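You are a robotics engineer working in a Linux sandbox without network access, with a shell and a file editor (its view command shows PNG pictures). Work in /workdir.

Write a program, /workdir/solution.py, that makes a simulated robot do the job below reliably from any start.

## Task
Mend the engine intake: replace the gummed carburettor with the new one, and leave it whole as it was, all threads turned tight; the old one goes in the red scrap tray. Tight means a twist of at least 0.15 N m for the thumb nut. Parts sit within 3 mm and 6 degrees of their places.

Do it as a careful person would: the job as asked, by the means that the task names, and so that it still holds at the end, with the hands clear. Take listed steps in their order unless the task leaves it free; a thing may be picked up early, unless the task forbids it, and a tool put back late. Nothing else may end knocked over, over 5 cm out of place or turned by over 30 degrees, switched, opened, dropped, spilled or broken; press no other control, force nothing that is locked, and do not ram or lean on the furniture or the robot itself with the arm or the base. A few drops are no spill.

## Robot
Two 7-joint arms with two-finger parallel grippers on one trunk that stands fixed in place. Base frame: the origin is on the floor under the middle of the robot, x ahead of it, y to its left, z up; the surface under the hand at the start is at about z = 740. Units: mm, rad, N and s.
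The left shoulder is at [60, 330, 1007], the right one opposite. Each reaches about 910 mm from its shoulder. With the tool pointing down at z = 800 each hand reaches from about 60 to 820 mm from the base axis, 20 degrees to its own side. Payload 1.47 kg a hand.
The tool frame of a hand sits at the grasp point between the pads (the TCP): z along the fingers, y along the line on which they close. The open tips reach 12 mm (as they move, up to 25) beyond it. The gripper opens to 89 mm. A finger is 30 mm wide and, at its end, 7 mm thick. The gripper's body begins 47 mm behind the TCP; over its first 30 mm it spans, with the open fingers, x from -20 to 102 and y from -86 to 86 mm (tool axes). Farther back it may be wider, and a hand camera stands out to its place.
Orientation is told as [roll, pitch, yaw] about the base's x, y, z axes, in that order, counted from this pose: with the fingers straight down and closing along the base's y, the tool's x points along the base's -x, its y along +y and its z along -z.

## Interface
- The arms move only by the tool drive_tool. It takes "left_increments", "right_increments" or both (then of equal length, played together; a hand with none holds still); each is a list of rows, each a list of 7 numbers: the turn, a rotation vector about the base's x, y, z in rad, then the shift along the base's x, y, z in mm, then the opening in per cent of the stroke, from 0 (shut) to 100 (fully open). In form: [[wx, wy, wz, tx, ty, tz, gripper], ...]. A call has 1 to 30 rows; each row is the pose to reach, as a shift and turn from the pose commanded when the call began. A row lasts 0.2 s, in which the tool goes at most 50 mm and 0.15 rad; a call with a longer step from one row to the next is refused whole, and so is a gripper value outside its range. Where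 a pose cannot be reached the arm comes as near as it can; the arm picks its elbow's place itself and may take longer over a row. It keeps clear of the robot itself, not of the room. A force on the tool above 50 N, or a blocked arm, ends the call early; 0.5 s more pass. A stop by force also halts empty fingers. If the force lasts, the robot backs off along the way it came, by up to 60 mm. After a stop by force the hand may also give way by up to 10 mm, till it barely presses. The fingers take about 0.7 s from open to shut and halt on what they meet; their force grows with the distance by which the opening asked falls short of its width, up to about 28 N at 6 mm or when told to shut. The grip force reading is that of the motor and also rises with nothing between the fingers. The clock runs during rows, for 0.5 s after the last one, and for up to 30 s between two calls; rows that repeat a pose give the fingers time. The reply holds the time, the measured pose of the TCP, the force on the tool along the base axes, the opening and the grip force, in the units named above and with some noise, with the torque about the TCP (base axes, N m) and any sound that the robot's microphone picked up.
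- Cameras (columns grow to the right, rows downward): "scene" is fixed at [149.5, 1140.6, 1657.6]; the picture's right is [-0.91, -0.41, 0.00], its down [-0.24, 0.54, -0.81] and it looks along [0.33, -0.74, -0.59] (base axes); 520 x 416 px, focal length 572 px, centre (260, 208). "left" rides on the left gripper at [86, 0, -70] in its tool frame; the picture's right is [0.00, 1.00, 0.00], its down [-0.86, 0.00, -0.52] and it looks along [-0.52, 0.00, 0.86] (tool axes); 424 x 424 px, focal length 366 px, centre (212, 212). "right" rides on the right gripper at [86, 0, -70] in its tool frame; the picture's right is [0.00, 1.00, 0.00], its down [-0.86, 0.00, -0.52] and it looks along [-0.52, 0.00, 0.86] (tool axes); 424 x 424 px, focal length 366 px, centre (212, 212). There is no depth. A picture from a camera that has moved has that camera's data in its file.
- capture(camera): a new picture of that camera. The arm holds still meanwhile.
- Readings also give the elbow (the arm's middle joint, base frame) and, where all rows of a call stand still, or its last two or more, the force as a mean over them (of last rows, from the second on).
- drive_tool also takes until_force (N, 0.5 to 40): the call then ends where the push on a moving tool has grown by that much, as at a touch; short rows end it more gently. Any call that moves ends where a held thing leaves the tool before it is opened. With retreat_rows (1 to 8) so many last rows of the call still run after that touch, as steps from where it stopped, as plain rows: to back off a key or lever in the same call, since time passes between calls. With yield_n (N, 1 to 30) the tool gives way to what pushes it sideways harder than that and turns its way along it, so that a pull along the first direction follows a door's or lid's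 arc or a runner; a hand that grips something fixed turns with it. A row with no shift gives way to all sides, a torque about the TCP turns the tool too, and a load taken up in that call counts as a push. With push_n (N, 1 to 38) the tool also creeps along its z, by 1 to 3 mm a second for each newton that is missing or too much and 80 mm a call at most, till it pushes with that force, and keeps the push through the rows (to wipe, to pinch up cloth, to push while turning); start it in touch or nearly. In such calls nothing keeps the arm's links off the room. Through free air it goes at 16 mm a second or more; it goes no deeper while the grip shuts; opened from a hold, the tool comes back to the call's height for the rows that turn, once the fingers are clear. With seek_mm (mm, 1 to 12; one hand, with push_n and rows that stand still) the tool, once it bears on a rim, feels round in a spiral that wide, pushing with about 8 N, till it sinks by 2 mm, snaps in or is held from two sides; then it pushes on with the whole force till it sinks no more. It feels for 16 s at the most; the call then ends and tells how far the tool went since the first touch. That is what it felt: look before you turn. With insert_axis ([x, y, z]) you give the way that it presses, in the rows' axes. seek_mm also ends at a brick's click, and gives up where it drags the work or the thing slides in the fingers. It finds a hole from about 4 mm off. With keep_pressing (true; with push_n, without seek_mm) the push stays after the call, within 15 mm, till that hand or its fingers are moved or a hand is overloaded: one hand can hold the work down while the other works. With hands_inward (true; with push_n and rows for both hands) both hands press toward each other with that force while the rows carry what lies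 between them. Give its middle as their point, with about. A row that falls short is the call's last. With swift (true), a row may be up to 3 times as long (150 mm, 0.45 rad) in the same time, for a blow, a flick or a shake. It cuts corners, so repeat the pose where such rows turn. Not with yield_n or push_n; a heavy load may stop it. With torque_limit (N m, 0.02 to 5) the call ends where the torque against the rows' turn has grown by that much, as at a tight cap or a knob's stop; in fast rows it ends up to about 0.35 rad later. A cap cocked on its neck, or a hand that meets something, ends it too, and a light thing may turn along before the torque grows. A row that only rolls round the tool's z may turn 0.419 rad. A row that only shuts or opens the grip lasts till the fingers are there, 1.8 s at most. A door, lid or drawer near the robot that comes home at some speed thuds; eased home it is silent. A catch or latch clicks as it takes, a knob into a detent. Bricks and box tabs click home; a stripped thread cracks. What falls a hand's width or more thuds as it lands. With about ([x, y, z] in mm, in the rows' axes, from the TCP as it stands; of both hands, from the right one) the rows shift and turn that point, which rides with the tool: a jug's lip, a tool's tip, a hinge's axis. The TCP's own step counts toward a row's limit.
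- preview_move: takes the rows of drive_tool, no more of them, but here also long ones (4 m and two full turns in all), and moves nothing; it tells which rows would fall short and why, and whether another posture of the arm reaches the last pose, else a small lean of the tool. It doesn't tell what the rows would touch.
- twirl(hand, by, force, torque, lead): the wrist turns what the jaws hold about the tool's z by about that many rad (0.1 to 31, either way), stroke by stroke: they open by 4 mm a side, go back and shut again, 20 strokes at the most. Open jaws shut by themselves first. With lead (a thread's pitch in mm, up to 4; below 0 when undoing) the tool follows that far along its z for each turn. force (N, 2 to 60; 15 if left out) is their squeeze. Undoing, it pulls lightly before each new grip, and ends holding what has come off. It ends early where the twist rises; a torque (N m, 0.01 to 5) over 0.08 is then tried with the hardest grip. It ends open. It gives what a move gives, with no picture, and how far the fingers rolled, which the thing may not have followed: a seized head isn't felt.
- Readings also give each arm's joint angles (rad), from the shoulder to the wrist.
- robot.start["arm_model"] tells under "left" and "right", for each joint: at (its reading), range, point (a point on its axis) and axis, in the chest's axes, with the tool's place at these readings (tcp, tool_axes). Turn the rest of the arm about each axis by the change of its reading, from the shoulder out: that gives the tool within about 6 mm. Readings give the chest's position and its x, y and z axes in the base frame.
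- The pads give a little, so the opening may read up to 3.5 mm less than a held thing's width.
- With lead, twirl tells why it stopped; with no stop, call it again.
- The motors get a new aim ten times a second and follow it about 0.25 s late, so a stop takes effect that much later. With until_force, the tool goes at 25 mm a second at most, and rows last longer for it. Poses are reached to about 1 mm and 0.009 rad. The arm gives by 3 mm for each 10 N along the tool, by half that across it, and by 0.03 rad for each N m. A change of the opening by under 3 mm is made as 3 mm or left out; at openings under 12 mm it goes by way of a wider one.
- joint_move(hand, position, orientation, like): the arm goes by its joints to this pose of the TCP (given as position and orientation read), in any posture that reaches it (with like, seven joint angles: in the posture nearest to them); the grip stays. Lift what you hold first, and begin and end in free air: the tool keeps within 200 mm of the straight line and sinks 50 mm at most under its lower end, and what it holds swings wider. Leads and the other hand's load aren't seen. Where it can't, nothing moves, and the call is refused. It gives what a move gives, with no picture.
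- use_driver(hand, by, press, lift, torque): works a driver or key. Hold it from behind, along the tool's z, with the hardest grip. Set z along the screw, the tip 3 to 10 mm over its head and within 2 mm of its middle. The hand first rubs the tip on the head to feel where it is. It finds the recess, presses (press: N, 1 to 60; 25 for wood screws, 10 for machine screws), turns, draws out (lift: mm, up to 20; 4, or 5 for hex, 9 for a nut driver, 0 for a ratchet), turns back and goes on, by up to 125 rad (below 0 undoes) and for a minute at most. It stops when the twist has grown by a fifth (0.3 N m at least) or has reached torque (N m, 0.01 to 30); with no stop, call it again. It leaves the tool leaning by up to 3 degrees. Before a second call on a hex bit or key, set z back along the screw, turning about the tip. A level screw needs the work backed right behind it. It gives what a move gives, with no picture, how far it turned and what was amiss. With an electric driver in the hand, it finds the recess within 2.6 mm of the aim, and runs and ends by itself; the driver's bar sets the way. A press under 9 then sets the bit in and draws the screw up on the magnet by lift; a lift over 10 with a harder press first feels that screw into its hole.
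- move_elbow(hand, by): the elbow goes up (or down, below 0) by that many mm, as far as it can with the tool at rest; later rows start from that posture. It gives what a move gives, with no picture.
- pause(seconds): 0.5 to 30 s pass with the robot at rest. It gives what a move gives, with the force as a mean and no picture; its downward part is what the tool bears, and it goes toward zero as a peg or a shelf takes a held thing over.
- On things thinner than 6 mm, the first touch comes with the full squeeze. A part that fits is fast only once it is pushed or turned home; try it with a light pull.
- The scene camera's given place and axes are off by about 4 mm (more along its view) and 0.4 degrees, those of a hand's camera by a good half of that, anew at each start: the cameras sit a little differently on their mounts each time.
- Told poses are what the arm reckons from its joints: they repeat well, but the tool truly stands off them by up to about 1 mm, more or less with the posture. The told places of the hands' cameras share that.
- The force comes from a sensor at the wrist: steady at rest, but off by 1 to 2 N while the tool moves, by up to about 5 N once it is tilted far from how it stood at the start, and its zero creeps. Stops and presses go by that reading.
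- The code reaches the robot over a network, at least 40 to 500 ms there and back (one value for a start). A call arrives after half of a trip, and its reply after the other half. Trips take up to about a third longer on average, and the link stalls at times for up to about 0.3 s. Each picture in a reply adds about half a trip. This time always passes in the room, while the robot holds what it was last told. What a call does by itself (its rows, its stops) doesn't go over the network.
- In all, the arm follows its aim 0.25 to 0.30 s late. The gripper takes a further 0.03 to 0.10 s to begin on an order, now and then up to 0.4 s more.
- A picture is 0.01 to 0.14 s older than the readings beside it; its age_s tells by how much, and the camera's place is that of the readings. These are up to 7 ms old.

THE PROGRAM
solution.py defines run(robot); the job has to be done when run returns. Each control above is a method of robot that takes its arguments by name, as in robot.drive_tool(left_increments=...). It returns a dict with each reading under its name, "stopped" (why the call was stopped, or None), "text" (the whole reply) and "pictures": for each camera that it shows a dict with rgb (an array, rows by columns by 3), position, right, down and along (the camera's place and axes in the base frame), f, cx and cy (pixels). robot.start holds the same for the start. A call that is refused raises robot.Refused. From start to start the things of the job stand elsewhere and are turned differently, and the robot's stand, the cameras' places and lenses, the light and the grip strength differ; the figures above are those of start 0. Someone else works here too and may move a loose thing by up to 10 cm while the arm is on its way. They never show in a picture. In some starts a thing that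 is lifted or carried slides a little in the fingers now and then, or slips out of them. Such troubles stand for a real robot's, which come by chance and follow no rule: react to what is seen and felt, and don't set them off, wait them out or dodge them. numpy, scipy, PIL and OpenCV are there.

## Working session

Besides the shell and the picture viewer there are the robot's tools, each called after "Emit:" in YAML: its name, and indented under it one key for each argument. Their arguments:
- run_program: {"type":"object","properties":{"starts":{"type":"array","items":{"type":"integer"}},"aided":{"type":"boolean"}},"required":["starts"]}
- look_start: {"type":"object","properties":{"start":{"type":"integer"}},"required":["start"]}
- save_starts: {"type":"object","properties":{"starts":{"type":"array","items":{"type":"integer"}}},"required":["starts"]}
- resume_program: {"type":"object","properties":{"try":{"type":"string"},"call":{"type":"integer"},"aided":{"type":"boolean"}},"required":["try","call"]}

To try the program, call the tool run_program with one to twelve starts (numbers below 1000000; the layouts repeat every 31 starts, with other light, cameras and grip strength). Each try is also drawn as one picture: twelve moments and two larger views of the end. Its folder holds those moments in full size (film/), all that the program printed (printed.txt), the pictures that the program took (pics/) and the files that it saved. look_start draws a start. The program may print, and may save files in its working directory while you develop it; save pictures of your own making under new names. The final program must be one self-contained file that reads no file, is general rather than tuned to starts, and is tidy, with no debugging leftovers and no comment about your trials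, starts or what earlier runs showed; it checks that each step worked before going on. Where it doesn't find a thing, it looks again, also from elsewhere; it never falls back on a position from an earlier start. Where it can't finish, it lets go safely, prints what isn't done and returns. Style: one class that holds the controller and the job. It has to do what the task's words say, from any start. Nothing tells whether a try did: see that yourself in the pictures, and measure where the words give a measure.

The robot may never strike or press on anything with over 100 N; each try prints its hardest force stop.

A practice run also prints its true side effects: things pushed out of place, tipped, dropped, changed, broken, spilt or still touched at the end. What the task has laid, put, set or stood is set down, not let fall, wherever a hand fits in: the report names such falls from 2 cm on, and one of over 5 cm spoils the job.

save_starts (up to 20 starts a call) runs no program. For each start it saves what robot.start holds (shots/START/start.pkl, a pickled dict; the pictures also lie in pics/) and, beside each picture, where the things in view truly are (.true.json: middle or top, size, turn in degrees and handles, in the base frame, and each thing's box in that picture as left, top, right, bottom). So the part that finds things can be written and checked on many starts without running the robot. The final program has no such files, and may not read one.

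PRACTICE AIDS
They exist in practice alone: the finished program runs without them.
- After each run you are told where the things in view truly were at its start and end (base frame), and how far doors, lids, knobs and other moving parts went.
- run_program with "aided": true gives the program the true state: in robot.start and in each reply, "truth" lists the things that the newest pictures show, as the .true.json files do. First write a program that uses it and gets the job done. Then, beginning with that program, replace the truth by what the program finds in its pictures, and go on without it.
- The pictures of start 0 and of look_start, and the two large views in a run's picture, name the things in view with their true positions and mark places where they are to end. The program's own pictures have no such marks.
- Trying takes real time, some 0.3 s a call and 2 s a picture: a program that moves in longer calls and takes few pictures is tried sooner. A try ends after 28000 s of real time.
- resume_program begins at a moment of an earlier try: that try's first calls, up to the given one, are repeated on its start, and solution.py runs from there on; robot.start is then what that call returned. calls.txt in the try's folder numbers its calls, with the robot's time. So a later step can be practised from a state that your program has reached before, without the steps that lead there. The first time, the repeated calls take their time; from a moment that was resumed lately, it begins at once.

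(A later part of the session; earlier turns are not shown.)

View /workdir/view/m_scene_0.png

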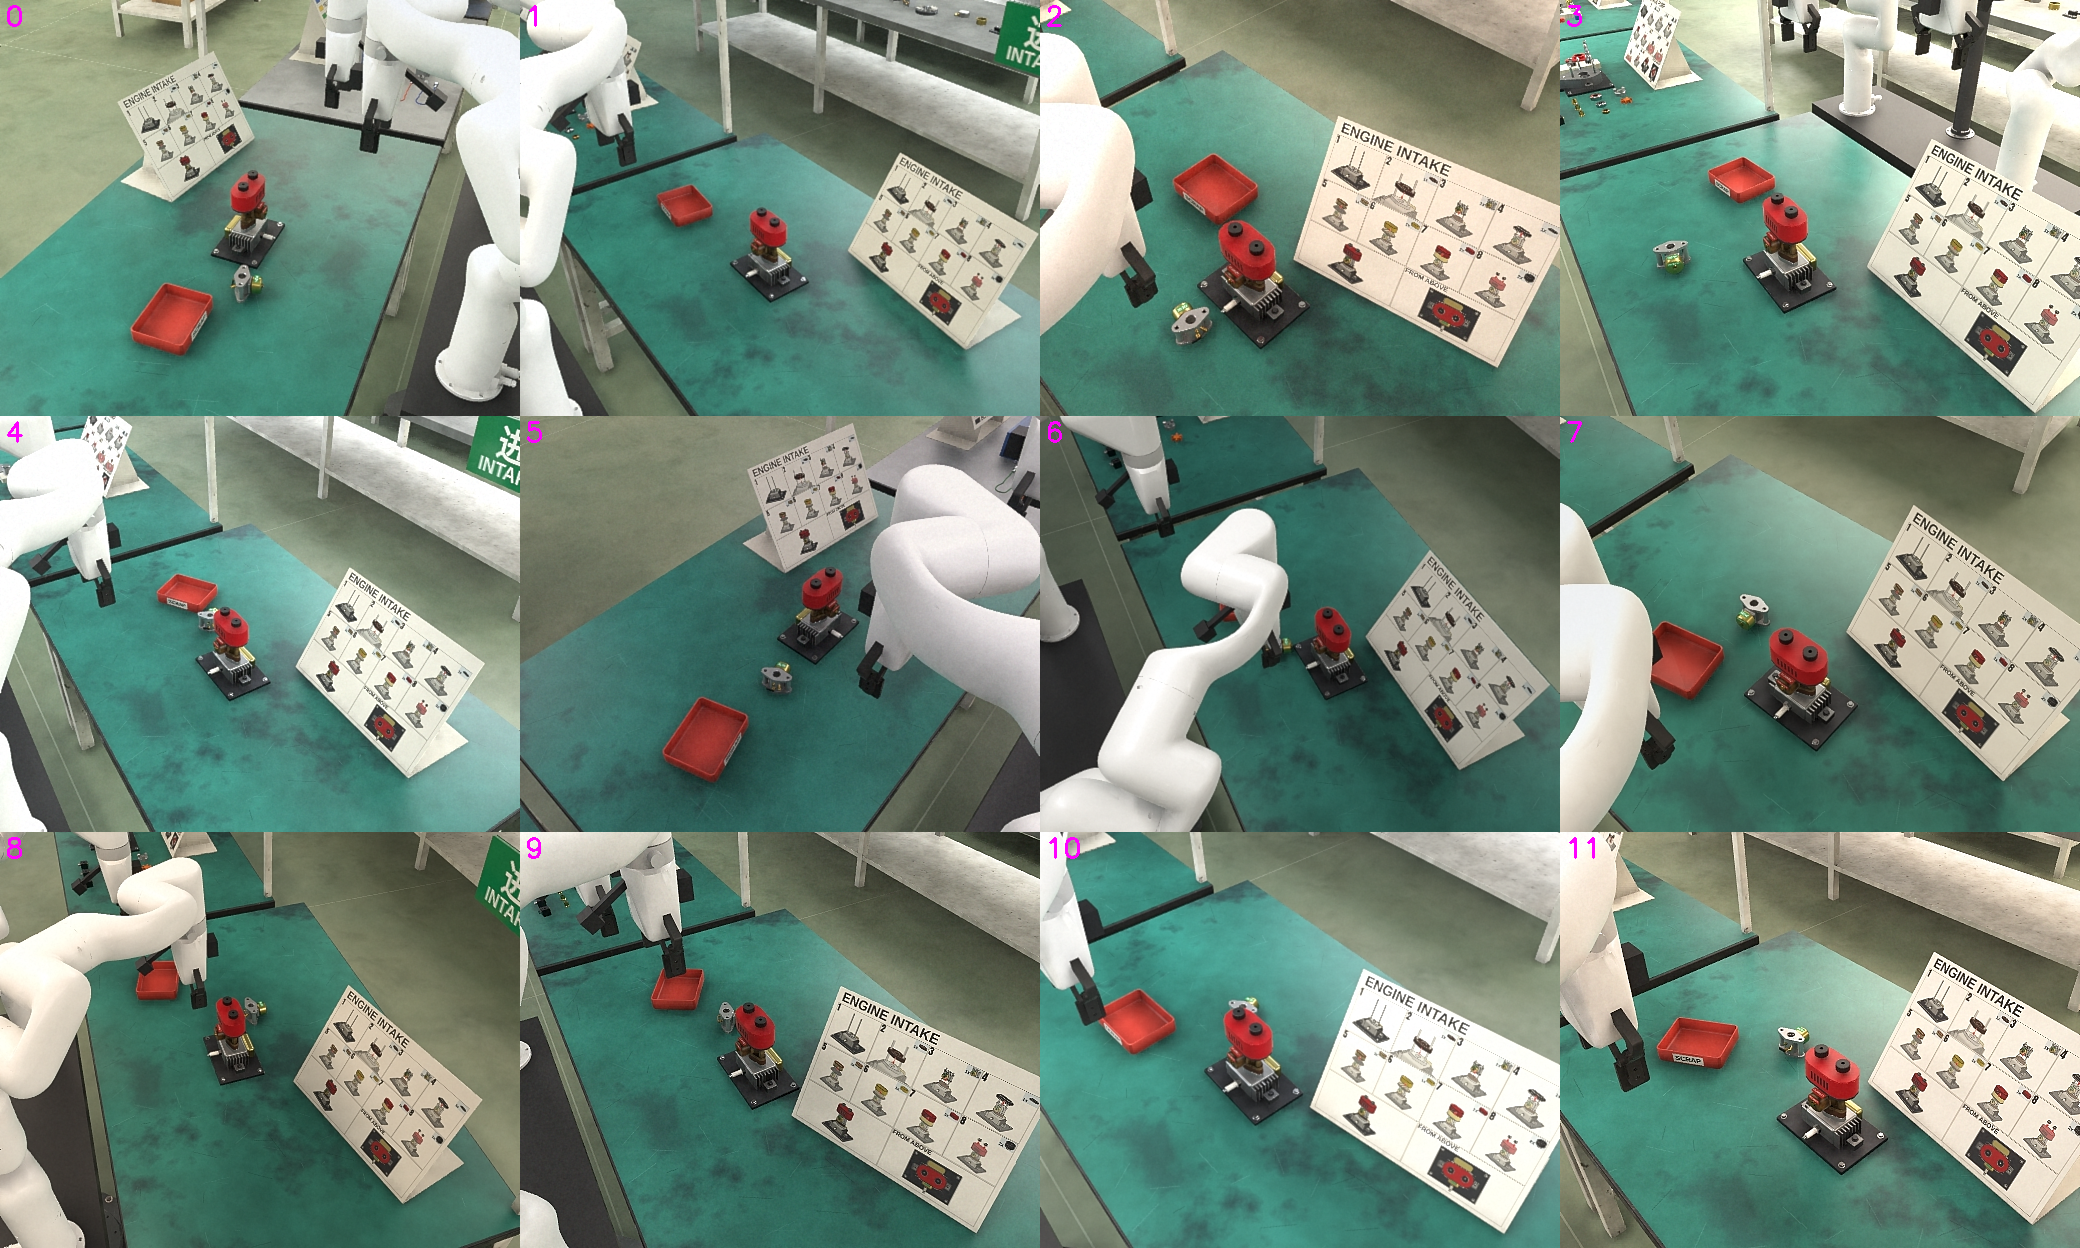

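View /workdir/view/m_scene_12.png

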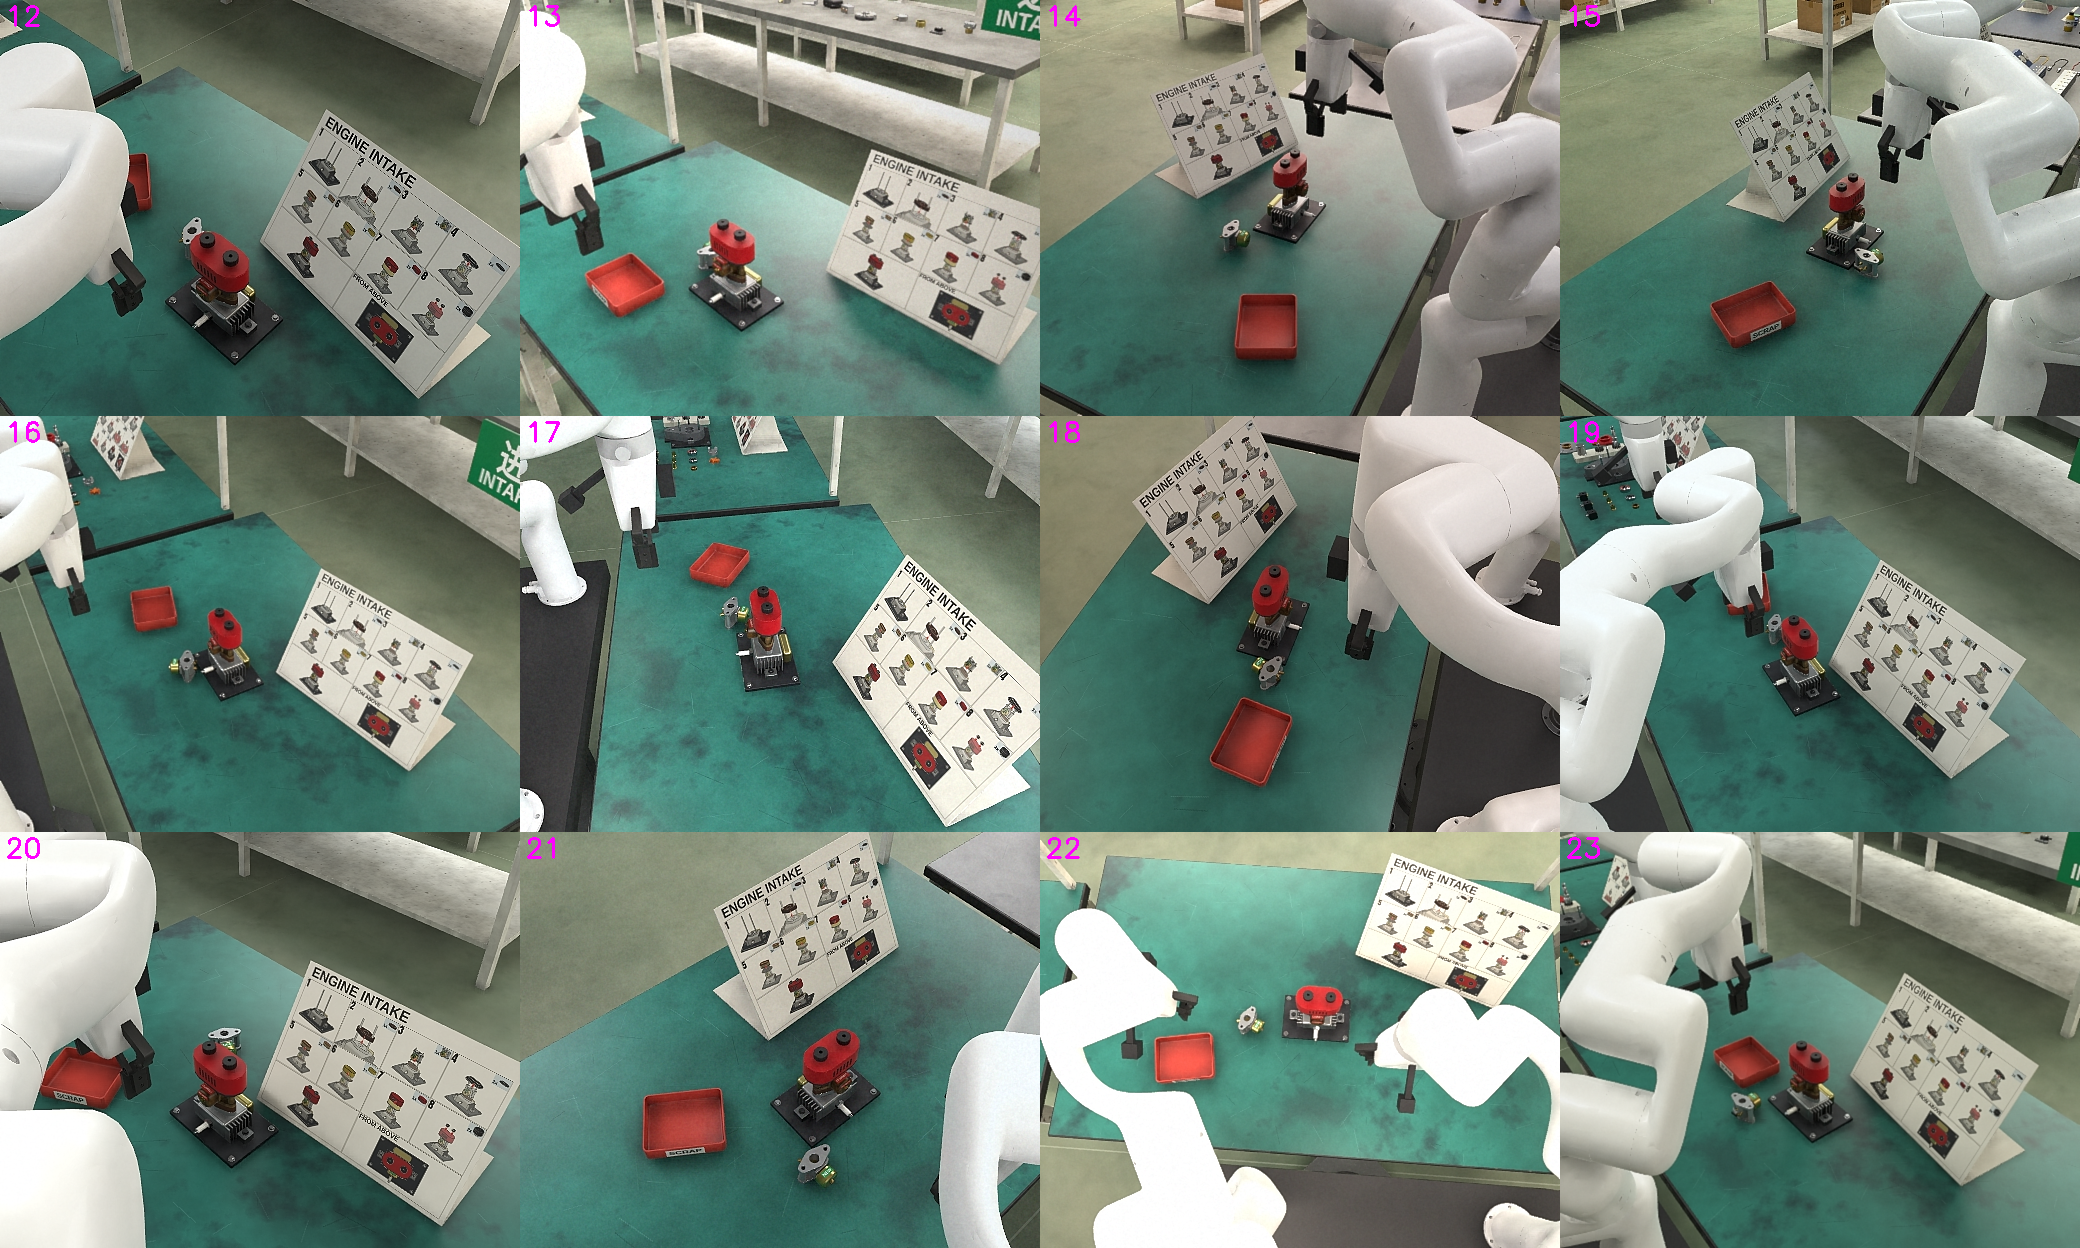

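```bash
cd /workdir; cat > dev/lib.py <<'E'
import numpy as np, cv2, pickle, time
from scipy.spatial.transform import Rotation as Rot
R0=np.diag([-1.,1.,-1.])
def Rof(rpy): return Rot.from_euler('xyz',rpy).as_matrix()@R0
def rpy_of(R): return Rot.from_matrix(R@R0.T).as_euler('xyz')
class Arm:
    def __init__(s,robot,hand):
        s.r=robot; s.h=hand; s.last=robot.start; s.sync(); s.g=s.last[hand+'_grip_width']/0.89; s.g=min(100,s.g)
    def sync(s):
        s.p=np.array(s.last[s.h+'_position'],float); s.R=Rof(s.last[s.h+'_orientation'])
    def show(s,tag=''):
        d=s.last;h=s.h
        print(tag,'t=%.1f'%d['time_s'],d[h+'_position'],d[h+'_orientation'],'F',d[h+'_force'],'T',d[h+'_wrist_torque'],'w',d[h+'_grip_width'],d[h+'_grasp_force'],'stop',d['stopped'],'pics',list(d.get('pictures',{})),'q',d[h+'_joint angles'])
        extra=[l for l in d['text'].split('\n') if not l.startswith(('left_','right_','time_s','chest'))]
        if extra: print('     >>',extra)
    def move(s,p=None,R=None,g=None,step=40,rstep=0.14,hold=0,tag='',**kw):
        p=s.p if p is None else np.array(p,float); R=s.R if R is None else R
        if g is not None: s.g=g
        while True:
            dp=p-s.p; w=Rot.from_matrix(R@s.R.T).as_rotvec()
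            n=max(1,int(np.ceil(max(np.linalg.norm(dp)/step,np.linalg.norm(w)/rstep))))
            m=min(n,30-hold)
            rows=[list(w*k/n)+list(dp*k/n)+[s.g] for k in range(1,m+1)]
            rows+=[rows[-1]]*hold
            s.last=s.r.drive_tool(**{s.h+'_increments':[[float(x) for x in r] for r in rows]},**kw)
            s.p=s.p+dp*m/n; s.R=Rot.from_rotvec(w*m/n).as_matrix()@s.R
            if s.last['stopped']: s.sync(); break
            if m==n: break
        s.show(tag); return s.last
    def snap(s,name,cam=None):
        d=s.r.capture(camera=cam or s.h); p=d['pictures'][cam or s.h]
        pickle.dump(d,open(name+'.pkl','wb')); return d
    def lookat(s,target,dist,az,el,**kw):
        # camera looks at target from azimuth az (direction of view), elevation el (deg below horizontal)
        az,el=np.radians([az,el])
        along=np.array([np.cos(az)*np.cos(el),np.sin(az)*np.cos(el),-np.sin(el)])
        right=np.array([-np.sin(az),np.cos(az),0]); down=np.cross(along,right)
        C=np.array([[0,1,0],[-0.8557,0,-0.5176],[-0.5176,0,0.8557]]).T
        R=np.array([right,down,along]).T@C.T
        p=np.array(target)-dist*along-R@np.array([86,0,-70])
        return s.move(p,R,**kw)
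E
cat > dev/x1.py <<'E'
def run(robot):
    L=Arm(robot,'left'); Rr=Arm(robot,'right')
    print([k for k in dir(robot) if not k.startswith('_')])
    L.move([320,400,1160])
    Rr.lookat([850,-150,873],420,-10,55); Rr.snap('a0')
    Rr.lookat([850,-100,900],260,-10,50); Rr.snap('a1')
    Rr.lookat([850,-250,900],260,-10,50); Rr.snap('a2')
    Rr.move([400,-300,1100],Rof([0,0,0]))
    L.lookat([620,130,870],260,0,50); L.snap('b0')
    L.lookat([620,130,860],230,0,25); L.snap('b1')
    L.lookat([620,130,860],250,-70,35); L.snap('b2')
    L.lookat([620,130,860],250,-70,60); L.snap('b3')
    L.lookat([550,299,765],220,0,59); L.snap('c0')
    L.lookat([550,299,765],220,-90,59); L.snap('c1')
    L.lookat([550,299,765],220,-90,89); L.snap('c2')
E
cat dev/lib.py dev/x1.py > solution.py
```

```text
(no output)
```

Emit:
run_program:
  starts: [0]
  aided: true

```text
start 0: the program ran to its end; ended at 31 s after 22 calls; force stops 0; side effects: none; picture: runs/004_start0/film.png
truly, at the start (base frame, mm): heat insulator middle [620.0, 130.0, 809.0], turned -90.0 degrees; new carburettor middle [550.0, 299.0, 765.0], turned -73.0 degrees; filter base middle [620.0, 130.0, 874.0], turned -90.0 degrees; air cleaner cover middle [620.0, 130.0, 891.0], turned -90.0 degrees; thumb nut middle [620.0, 157.0, 919.0], turned -90.0 degrees; thumb nut middle [620.0, 103.0, 919.0], turned -90.0 degrees; gummed carburettor middle [611.0, 130.0, 841.0], turned -90.0 degrees; red scrap tray top [651.0, 446.0, 744.0], turned -87.0 degrees
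truly, at the end (base frame, mm): new carburettor middle [550.0, 299.0, 765.0], turned -73.0 degrees; air cleaner cover middle [620.0, 130.0, 891.0], turned -90.0 degrees; thumb nut middle [620.0, 157.0, 919.0], turned -90.0 degrees; thumb nut middle [620.0, 103.0, 919.0], turned -90.0 degrees; gummed carburettor middle [611.0, 130.0, 841.0], turned -90.0 degrees; red scrap tray top [651.0, 446.0, 744.0], turned -87.0 degrees; scrap tray middle [651.0, 446.0, 757.0], turned -87.0 degrees
.0, 0.01, 0.0] w 88.9 0.1 stop None pics [] q [0.211, 0.571, -0.009, 1.11, -0.044, 1.333, -2.81]
     >> ["right joints allow a turn about the tool's z of: [6.283, -0.349]"]
 t=10.6 [327.2, -268.4, 1085.2] [0.005, 0.017, 0.054] F [0.0, -0.1, 0.0] T [0.02, 0.0, 0.0] w 88.9 0.1 stop None pics [] q [0.326, -0.679, -0.072, 2.285, -0.037, 1.552, -2.923]
     >> ["right joints allow a turn about the tool's z of: [6.283, -1.745]"]
 t=14.0 [549.4, 132.2, 1014.0] [-0.002, -0.152, 0.002] F [0.1, -0.3, -0.2] T [0.04, 0.02, 0.02] w 88.9 0.1 stop None pics [] q [1.592, 0.176, -1.26, 1.871, 0.134, 1.073, -2.85]
     >> ["left joints allow a turn about the tool's z of: [0.175, -6.283]"]
 t=16.4 [522.4, 129.5, 946.8] [0.002, -0.592, -0.005] F [0.5, 0.0, -0.2] T [0.0, 0.06, 0.0] w 88.9 0.0 stop None pics [] q [1.435, -0.202, -0.976, 2.398, -0.974, 0.483, -1.925]
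     >> ["left joints allow a turn about the tool's z of: [1.222, -5.061]"]
 t=19.4 [570.0, 199.4, 967.8] [0.023, -0.456, -0.928] F [0.3, 0.1, 0.0] T [-0.01, 0.03, -0.01] w 88.9 0.0 stop None pics [] q [2.011, -1.529, -1.197, 2.096, -1.398, 1.417, -3.061]
     >> ['left hand out of reach, approached as far as the arm can: row 7 (row 7: joint 7 at its end (1 is at the shoulder); short by 3.0 mm and 0.035 rad)', "left joints allow a turn about the tool's z of: [0.0, -6.283]"]
 t=21.8 [590.6, 145.5, 997.8] [0.145, -0.04, -0.957] F [-0.2, -0.2, -0.2] T [0.01, -0.02, 0.0] w 88.9 0.1 stop None pics [] q [2.477, -1.162, -1.311, 1.635, -1.286, 1.758, -3.054]
     >> ["left joints allow a turn about the tool's z of: [0.0, -6.283]"]
 t=25.1 [507.1, 275.8, 877.2] [0.143, -0.058, 0.267] F [0.1, 0.0, -0.2] T [0.0, 0.03, 0.0] w 88.9 0.1 stop None pics [] q [1.997, -1.203, -1.401, 2.135, -1.267, 1.632, -1.862]
     >> ["left joints allow a turn about the tool's z of: [1.222, -5.411]"]
 t=28.8 [526.0, 297.2, 875.1] [0.141, -0.049, -0.899] F [0.1, -0.1, -0.2] T [0.01, 0.01, 0.0] w 88.9 0.0 stop None pics [] q [1.981, -1.726, -1.204, 2.204, -1.635, 1.923, -3.061]
     >> ['left hand out of reach, approached as far as the arm can: row 10 (row 10: joint 7 at its end (1 is at the shoulder); short by 4.0 mm and 0.14 rad)', "left joints allow a turn about the tool's z of: [0.0, -6.109]"]
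 t=30.3 [526.1, 235.4, 873.7] [0.478, 0.351, -0.843] F [0.1, -0.6, 0.0] T [0.08, 0.02, 0.01] w 88.9 0.1 stop None pics [] q [2.435, -1.412, -1.382, 2.021, -1.663, 2.173, -2.845]
     >> ["left joints allow a turn about the tool's z of: [0.175, -6.109]"]
```

```bash
cd /workdir; ls runs/004_start0 runs/004_start0/pics; cat runs/004_start0/printed.txt | head -20; cat runs/004_start0/calls.txt | head -30
cat > dev/grid.py <<'E'
import sys,pickle,numpy as np,cv2
# usage: grid.py out cols scale files...
out,cols,sc=sys.argv[1],int(sys.argv[2]),float(sys.argv[3])
ims=[]
for f in sys.argv[4:]:
    if f.endswith('.pkl'):
        d=pickle.load(open(f,'rb')); im=list(d['pictures'].values())[0]['rgb'][:,:,::-1]
    else: im=cv2.imread(f)
    im=cv2.resize(im,None,fx=sc,fy=sc,interpolation=cv2.INTER_CUBIC)
    cv2.putText(im,f.split('/')[-1][:-4],(5,18),0,0.6,(255,0,255),2)
    ims.append(im)
H=max(i.shape[0] for i in ims);W=max(i.shape[1] for i in ims)
ims=[np.pad(i,((0,H-i.shape[0]),(0,W-i.shape[1]),(0,0))) for i in ims]
while len(ims)%cols: ims.append(np.zeros_like(ims[0]))
cv2.imwrite(out,np.vstack([np.hstack(ims[i:i+cols]) for i in range(0,len(ims),cols)]))
E
D=runs/004_start0; python3 dev/grid.py view/a.png 2 2 $D/a[012].pkl $D/b0.pkl;  python3 dev/grid.py view/b.png 3 1.5 $D/b[123].pkl $D/c?.pkl
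```

```text
runs/004_start0:
a0.pkl
a1.pkl
a2.pkl
b0.pkl
b1.pkl
b2.pkl
b3.pkl
c0.pkl
c1.pkl
c2.pkl
calls.txt
film
film.png
pics
printed.txt
solution.py

runs/004_start0/pics:
000_left.json
000_left.png
000_right.json
000_right.png
000_scene.json
000_scene.png
003_right.json
003_right.png
006_right.json
006_right.png
008_right.json
008_right.png
012_left.json
012_left.png
015_left.json
015_left.png
017_left.json
017_left.png
020_left.json
020_left.png
022_left.json
022_left.png
025_left.json
025_left.png
027_left.json
027_left.png
['Refused', 'start']
 t=1.6 [319.7, 399.8, 1159.9] [-0.002, 0.0, -0.002] F [-0.2, -0.4, 0.3] T [0.05, -0.02, 0.01] w 88.9 0.0 stop None pics [] q [1.045, -0.963, -0.583, 1.991, -0.511, 1.972, -2.674]
     >> ["left joints allow a turn about the tool's z of: [1.222, -6.283]"]
 t=3.3 [628.1, -91.9, 1139.4] [0.002, -0.051, -0.122] F [-0.2, 0.4, 0.5] T [-0.03, -0.01, 0.01] w 88.9 0.0 stop None pics [] q [0.382, 0.787, 0.112, 0.38, -0.112, 1.93, -2.602]
     >> ['right hand out of reach, approached as far as the arm can: row 5 (row 5: the arm is stretched; short by 5.0 mm and 0.0 rad)', "right joints allow a turn about the tool's z of: [5.76, -0.349]"]
 t=5.2 [703.7, -56.5, 1027.1] [-0.005, -0.135, -0.12] F [-0.1, 0.2, 0.2] T [-0.01, 0.0, 0.0] w 88.9 0.0 stop None pics [] q [0.428, 0.972, 0.009, 0.429, -0.082, 1.628, -2.601]
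     >> ["right joints allow a turn about the tool's z of: [0.0, 0.0]"]
 t=7.1 [706.4, -206.5, 1029.0] [-0.005, -0.134, -0.118] F [0.0, 0.0, 0.1] T [0.0, 0.01, 0.0] w 88.9 0.1 stop None pics [] q [0.211, 0.571, -0.009, 1.11, -0.044, 1.333, -2.81]
     >> ["right joints allow a turn about the tool's z of: [6.283, -0.349]"]
 t=10.6 [327.2, -268.4, 1085.2] [0.005, 0.017, 0.054] F [0.0, -0.1, 0.0] T [0.02, 0.0, 0.0] w 88.9 0.1 stop None pics [] q [0.326, -0.679, -0.072, 2.285, -0.037, 1.552, -2.923]
     >> ["right joints allow a turn about the tool's z of: [6.283, -1.745]"]
 t=14.0 [549.4, 132.2, 1014.0] [-0.002, -0.152, 0.002] F [0.1, -0.3, -0.2] T [0.04, 0.02, 0.02] w 88.9 0.1 stop None pics [] q [1.592, 0.176, -1.26, 1.871, 0.134, 1.073, -2.85]
     >> ["left joints allow a turn about the tool's z of: [0.175, -6.283]"]
 t=16.4 [522.4, 129.5, 946.8] [0.002, -0.592, -0.005] F [0.5, 0.0, -0.2] T [0.0, 0.06, 0.0] w 88.9 0.0 stop None pics [] q [1.435, -0.202, -0.976, 2.398, -0.974, 0.483, -1.925]
     >> ["left joints allow a turn about the tool's z of: [1.222, -5.061]"]
 t=19.4 [570.0, 199.4, 967.8] [0.023, -0.456, -0.928] F [0.3, 0.1, 0.0] T [-0.01, 0.03, -0.01] w 88.9 0.0 stop None pics [] q [2.011, -1.529, -1.197, 2.096, -1.398, 1.417, -3.061]
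     >> ['left hand out of reach, approached as far as the arm can: row 7 (row 7: joint 7 at its end (1 is at the shoulder); short by 3.0 mm and 0.035 rad)', "left joints allow a turn about the tool's z of: [0.0, -6.283]"]
 t=21.8 [590.6, 145.5, 997.8] [0.145, -0.04, -0.957] F [-0.2, -0.2, -0.2] T [0.01, -0.02, 0.0] w 88.9 0.1 stop None pics [] q [2.477, -1.162, -1.311, 1.635, -1.286, 1.758, -3.054]
     >> ["left joints allow a turn about the tool's z of: [0.0, -6.283]"]
 t=25.1 [507.1, 275.8, 877.2] [0.143, -0.058, 0.267] F [0.1, 0.0, -0.2] T [0.0, 0.03, 0.0] w 88.9 0.1 stop None pics [] q [1.997, -1.203, -1.401, 2.135, -1.267, 1.632, -1.862]
1 1.6 s drive_tool
2 3.3 s drive_tool
3 3.4 s capture
4 5.2 s drive_tool
5 5.5 s capture
6 7.1 s drive_tool
7 7.2 s capture
8 10.6 s drive_tool
9 14.0 s drive_tool
10 14.1 s capture
11 16.4 s drive_tool
12 16.5 s capture
13 19.4 s drive_tool
14 19.5 s capture
15 21.8 s drive_tool
16 21.9 s capture
17 25.1 s drive_tool
18 25.2 s capture
19 28.8 s drive_tool
20 28.9 s capture
21 30.3 s drive_tool
22 30.4 s capture
```

View /workdir/view/a.png

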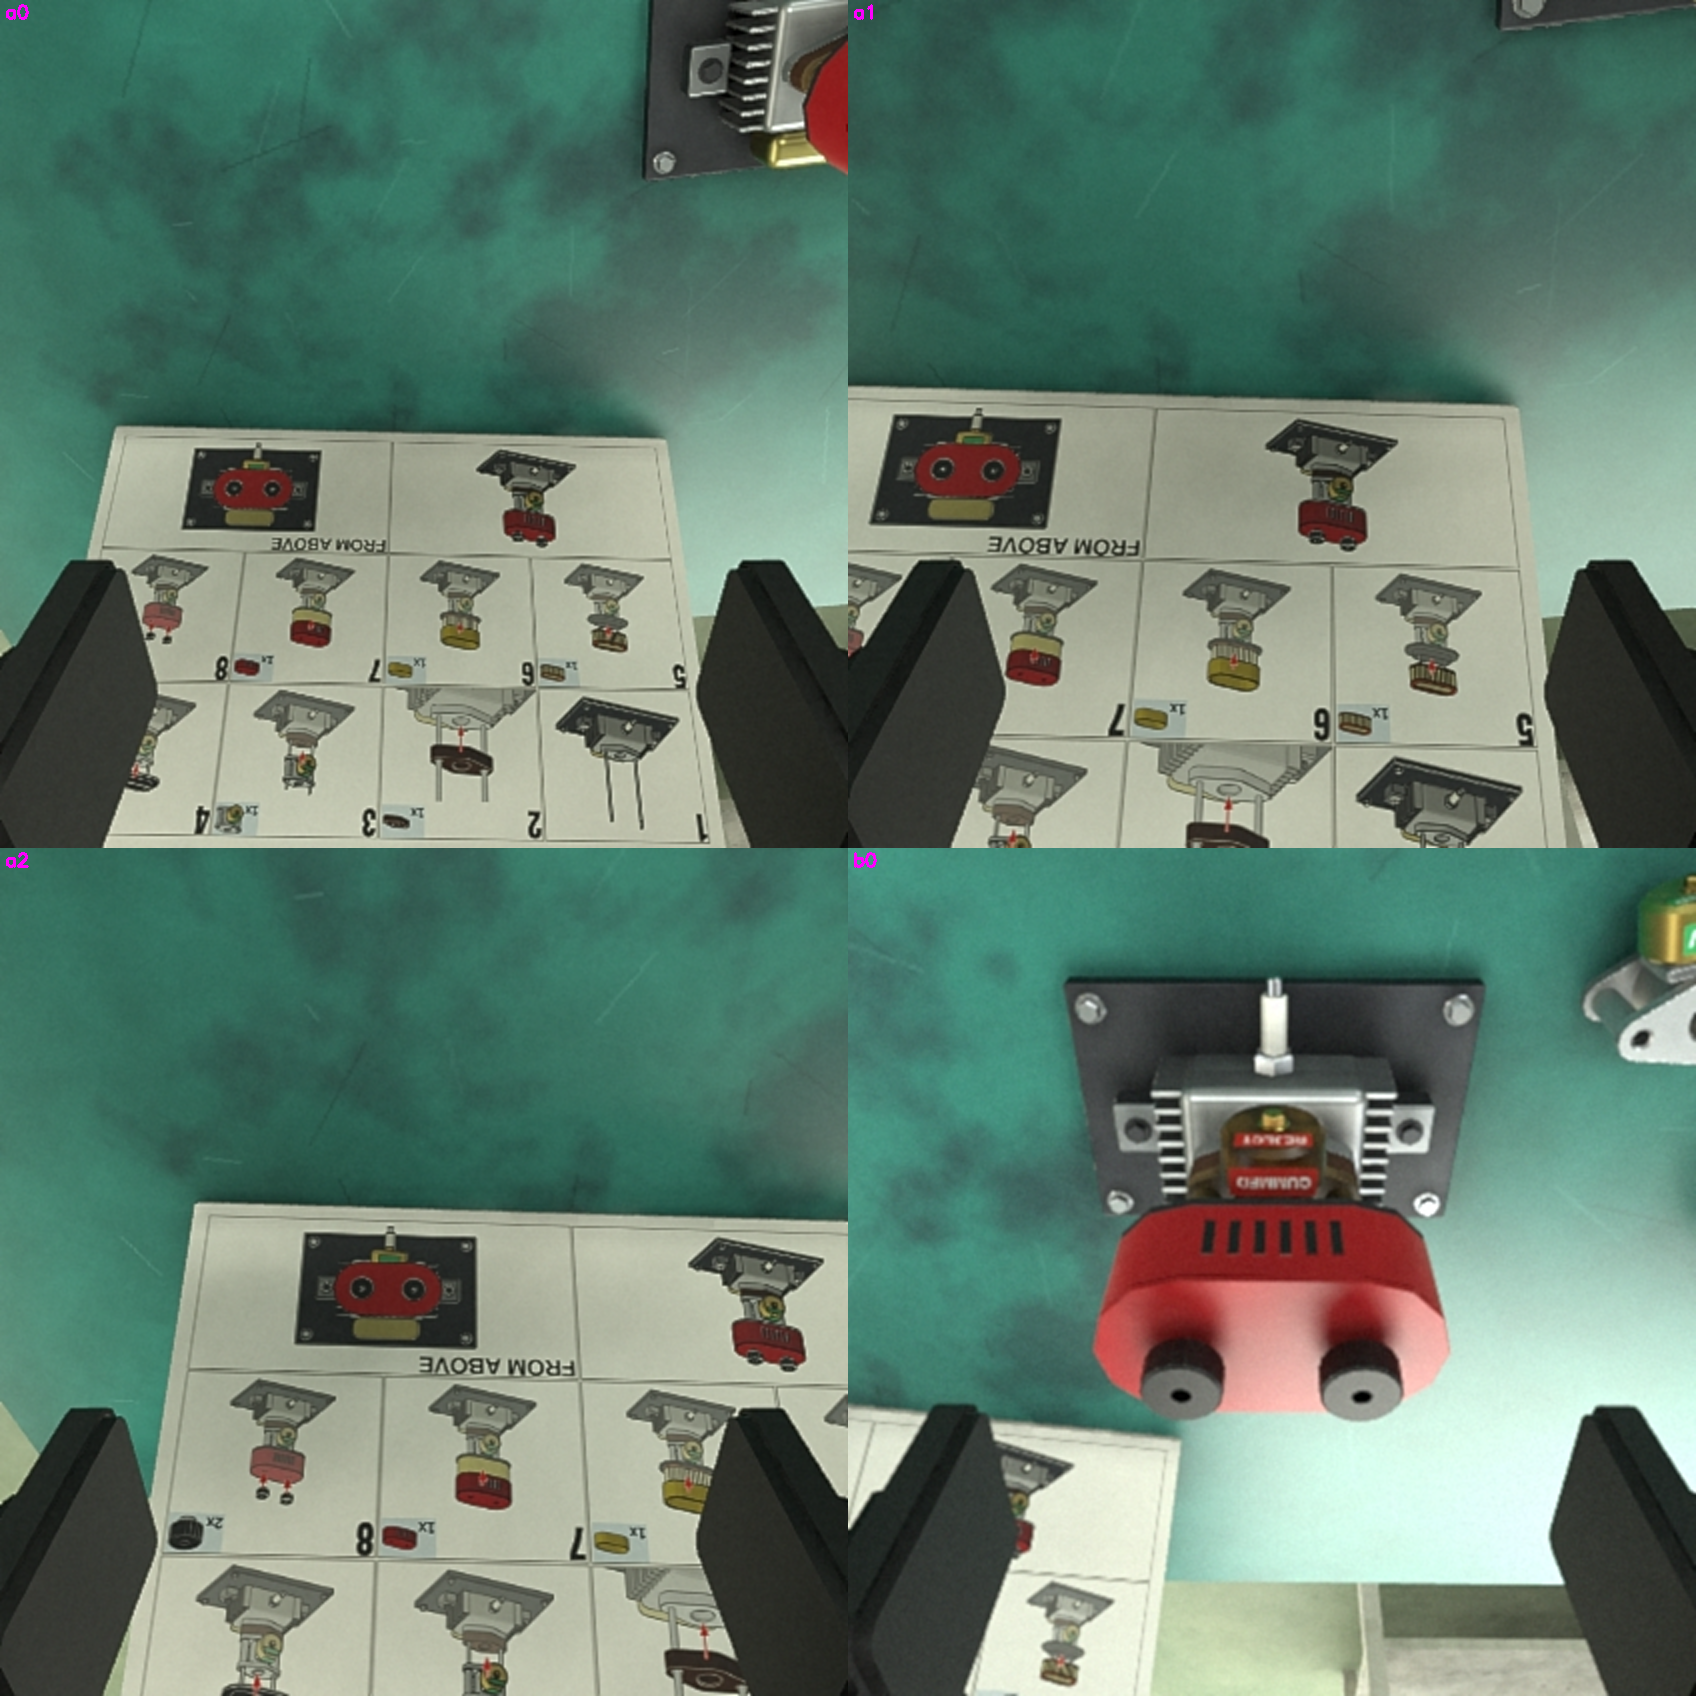

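View /workdir/view/b.png

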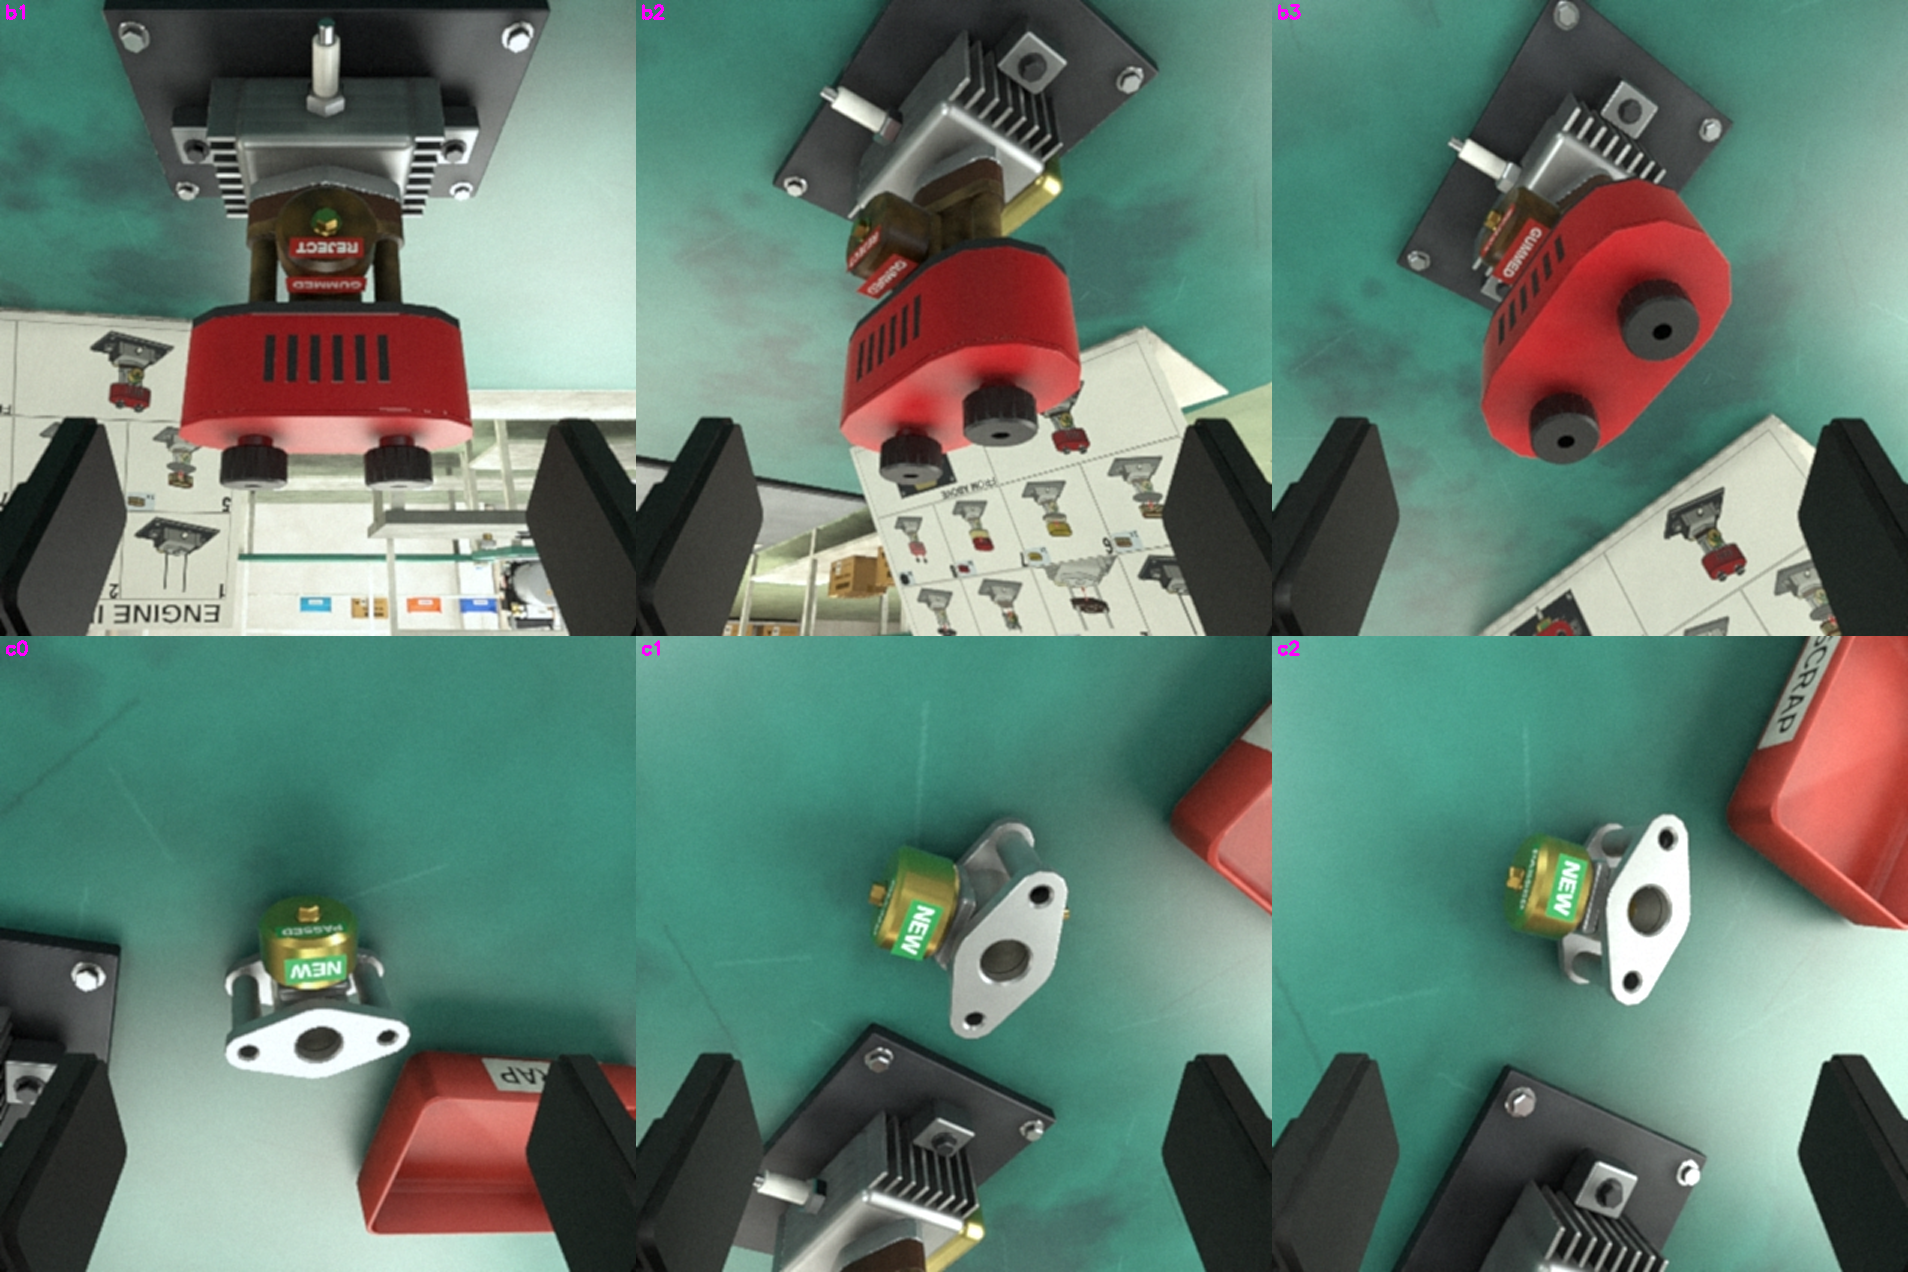

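```bash
cd /workdir; cat >> dev/lib.py <<'E'
    def call(s,name,tag='',**kw):
        s.last=getattr(s.r,name)(**kw); s.sync(); s.show(tag or name); return s.last
    def truth(s,cam='scene'):
        d=s.r.capture(camera=cam)
        for t in d.get('truth',{}).get('things',[]) if isinstance(d.get('truth'),dict) else d.get('truth',[]):
            print('      T',t['name'],t.get('centre',t.get('top')),t['yaw'],t.get('tilt'),t.get('foot_top_z'),t['size'])
def G(w): return max(0,min(100,w/0.89))
E
cat > dev/x2.py <<'E'
def run(robot):
    print(robot.start['truth'])
    L=Arm(robot,'left'); Rr=Arm(robot,'right')
    Rr.move([350,-300,1100])
    L.move([450,300,900],Rof([0,0,np.pi/2]),g=0)
    L.move([450,300,780])
    L.move([450,300,750],until_force=3,tag='touch shut')
    L.move([450,300,780],g=100)
    L.move([450,300,740],until_force=3,tag='touch open')
    L.move([450,300,780],g=G(59))
    L.move([450,300,740],until_force=3,tag='touch 59')
    L.move([450,300,1000],g=G(45))
    for i,y in enumerate([157,103]):
        L.move([620,y,980],Rof([0,0,np.pi/2]),g=G(45)); L.snap('n%d_0'%i)
        L.move([620,y,938]); L.snap('n%d_1'%i)
        L.move(g=0,tag='shut'); L.snap('n%d_2'%i)
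        for k in range(5):
            d=L.call('twirl',hand='left',by=-12,force=30,lead=-1.0)
            L.truth('left')
            if d['left_grip_width']<26: break
        L.snap('n%d_3'%i)
        L.g=0
        L.move(L.p+[0,0,30]); L.snap('n%d_4'%i)
        L.move([450+60*i,100,970],Rof([0,0,np.pi/2]))
        L.move([450+60*i,100,775])
        L.move([450+60*i,100,760],until_force=3)
        L.move(g=G(45))
        L.move(L.p+[0,0,200])
    L.truth()
E
cat dev/lib.py dev/x2.py > solution.py
```

```text
(no output)
```

Emit:
run_program:
  starts: [0]
  aided: true

```text
start 0: the program ran to its end; ended at 245 s after 48 calls; force stops 1, the hardest at 66 N; side effects: none; picture: runs/005_start0/film.png
truly, at the start (base frame, mm): heat insulator middle [620.0, 130.0, 809.0], turned -90.0 degrees; new carburettor middle [550.0, 299.0, 765.0], turned -73.0 degrees; filter base middle [620.0, 130.0, 874.0], turned -90.0 degrees; air cleaner cover middle [620.0, 130.0, 891.0], turned -90.0 degrees; thumb nut middle [620.0, 157.0, 919.0], turned -90.0 degrees; thumb nut middle [620.0, 103.0, 919.0], turned -90.0 degrees; gummed carburettor middle [611.0, 130.0, 841.0], turned -90.0 degrees; red scrap tray top [651.0, 446.0, 744.0], turned -87.0 degrees
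truly, at the end (base frame, mm): heat insulator middle [620.0, 130.0, 809.0], turned -90.0 degrees; new carburettor middle [550.0, 299.0, 765.0], turned -73.0 degrees; filter base middle [620.0, 130.0, 874.0], turned -90.0 degrees; air cleaner cover middle [619.0, 130.0, 891.0], turned -90.0 degrees; thumb nut middle [575.0, 177.0, 763.0], turned -145.0 degrees; thumb nut middle [620.0, 103.0, 919.0], turned -90.0 degrees; gummed carburettor middle [611.0, 130.0, 841.0], turned -90.0 degrees; red scrap tray top [651.0, 446.0, 744.0], turned -87.0 degrees; scrap tray middle [651.0, 446.0, 757.0], turned -87.0 degrees
and out of reach, approached as far as the arm can: row 1 (row 1: joint 7 at its end (1 is at the shoulder); short by 5.0 mm and 0.122 rad)', "left joints allow a turn about the tool's z of: [6.109, 0.0]", 'stops so far: 1, the hardest at 66 N']
 t=240.8 [557.4, 134.0, 823.5] [-0.021, -0.087, 0.318] F [0.3, 1.3, 12.6] T [0.09, -0.45, 0.05] w 0.0 20.2 stop None pics [] q [1.506, 1.7, -1.792, 1.934, 1.644, 1.738, 3.058]
     >> ["left joints allow a turn about the tool's z of: [6.109, 0.0]", 'stops so far: 1, the hardest at 66 N']
 t=241.8 [556.9, 134.2, 823.8] [-0.021, -0.091, 0.323] F [-0.4, 0.8, 3.4] T [-0.01, -0.18, 0.03] w 0.0 20.0 stop stopped in row 1 (left hand): the force on the tool changed by as much as was asked; the commanded pose now lies on the row's line, as far along as the tool got pics [] q [1.513, 1.691, -1.785, 1.939, 1.637, 1.726, 3.061]
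     >> ["left joints allow a turn about the tool's z of: [6.109, 0.0]", 'stops so far: 1, the hardest at 66 N', "stopped in row 1 (left hand): the force on the tool changed by as much as was asked; the commanded pose now lies on the row's line, as far along as the tool got"]
 t=243.1 [554.8, 134.3, 824.3] [-0.021, -0.077, 0.321] F [-2.6, 1.9, 3.6] T [0.03, -0.19, 0.0] w 44.5 0.1 stop None pics [] q [1.508, 1.682, -1.785, 1.936, 1.628, 1.737, 3.056]
     >> ["left joints allow a turn about the tool's z of: [6.109, 0.0]", 'stops so far: 1, the hardest at 66 N']
 t=245.0 [555.3, 132.9, 1022.6] [-0.018, -0.068, 0.311] F [-0.4, -0.3, -0.2] T [0.06, -0.06, 0.01] w 44.8 0.2 stop None pics [] q [1.232, 1.555, -2.253, 1.618, 1.541, 2.183, 3.056]
     >> ["left joints allow a turn about the tool's z of: [6.109, 0.0]", 'stops so far: 1, the hardest at 66 N']
      T heat insulator [620.0, 130.0, 809.0] -90.0 0 [802.0, 816.0] [72.0, 36.0, 14.0]
      T new carburettor [550.0, 299.0, 765.0] -73.0 0 [740.0, 790.0] [72.0, 68.0, 50.0]
      T filter base [620.0, 130.0, 874.0] -90.0 0 [866.0, 883.0] [113.0, 59.0, 17.0]
      T air cleaner cover [619.0, 130.0, 891.0] -90.0 0 [871.0, 910.0] [113.0, 59.0, 38.0]
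      T thumb nut [575.0, 177.0, 763.0] -145.0 90 [746.0, 779.0] [25.0, 25.0, 18.0]
      T thumb nut [620.0, 103.0, 919.0] -90.0 0 [910.0, 928.0] [25.0, 25.0, 18.0]
      T gummed carburettor [611.0, 130.0, 841.0] -90.0 0 [816.0, 866.0] [72.0, 68.0, 50.0]
      T red scrap tray [651.0, 446.0, 744.0] -87.0 None None [138.0, 108.0]
      T scrap tray [651.0, 446.0, 757.0] -87.0 0 [740.0, 775.0] [150.0, 120.0, 35.0]
```

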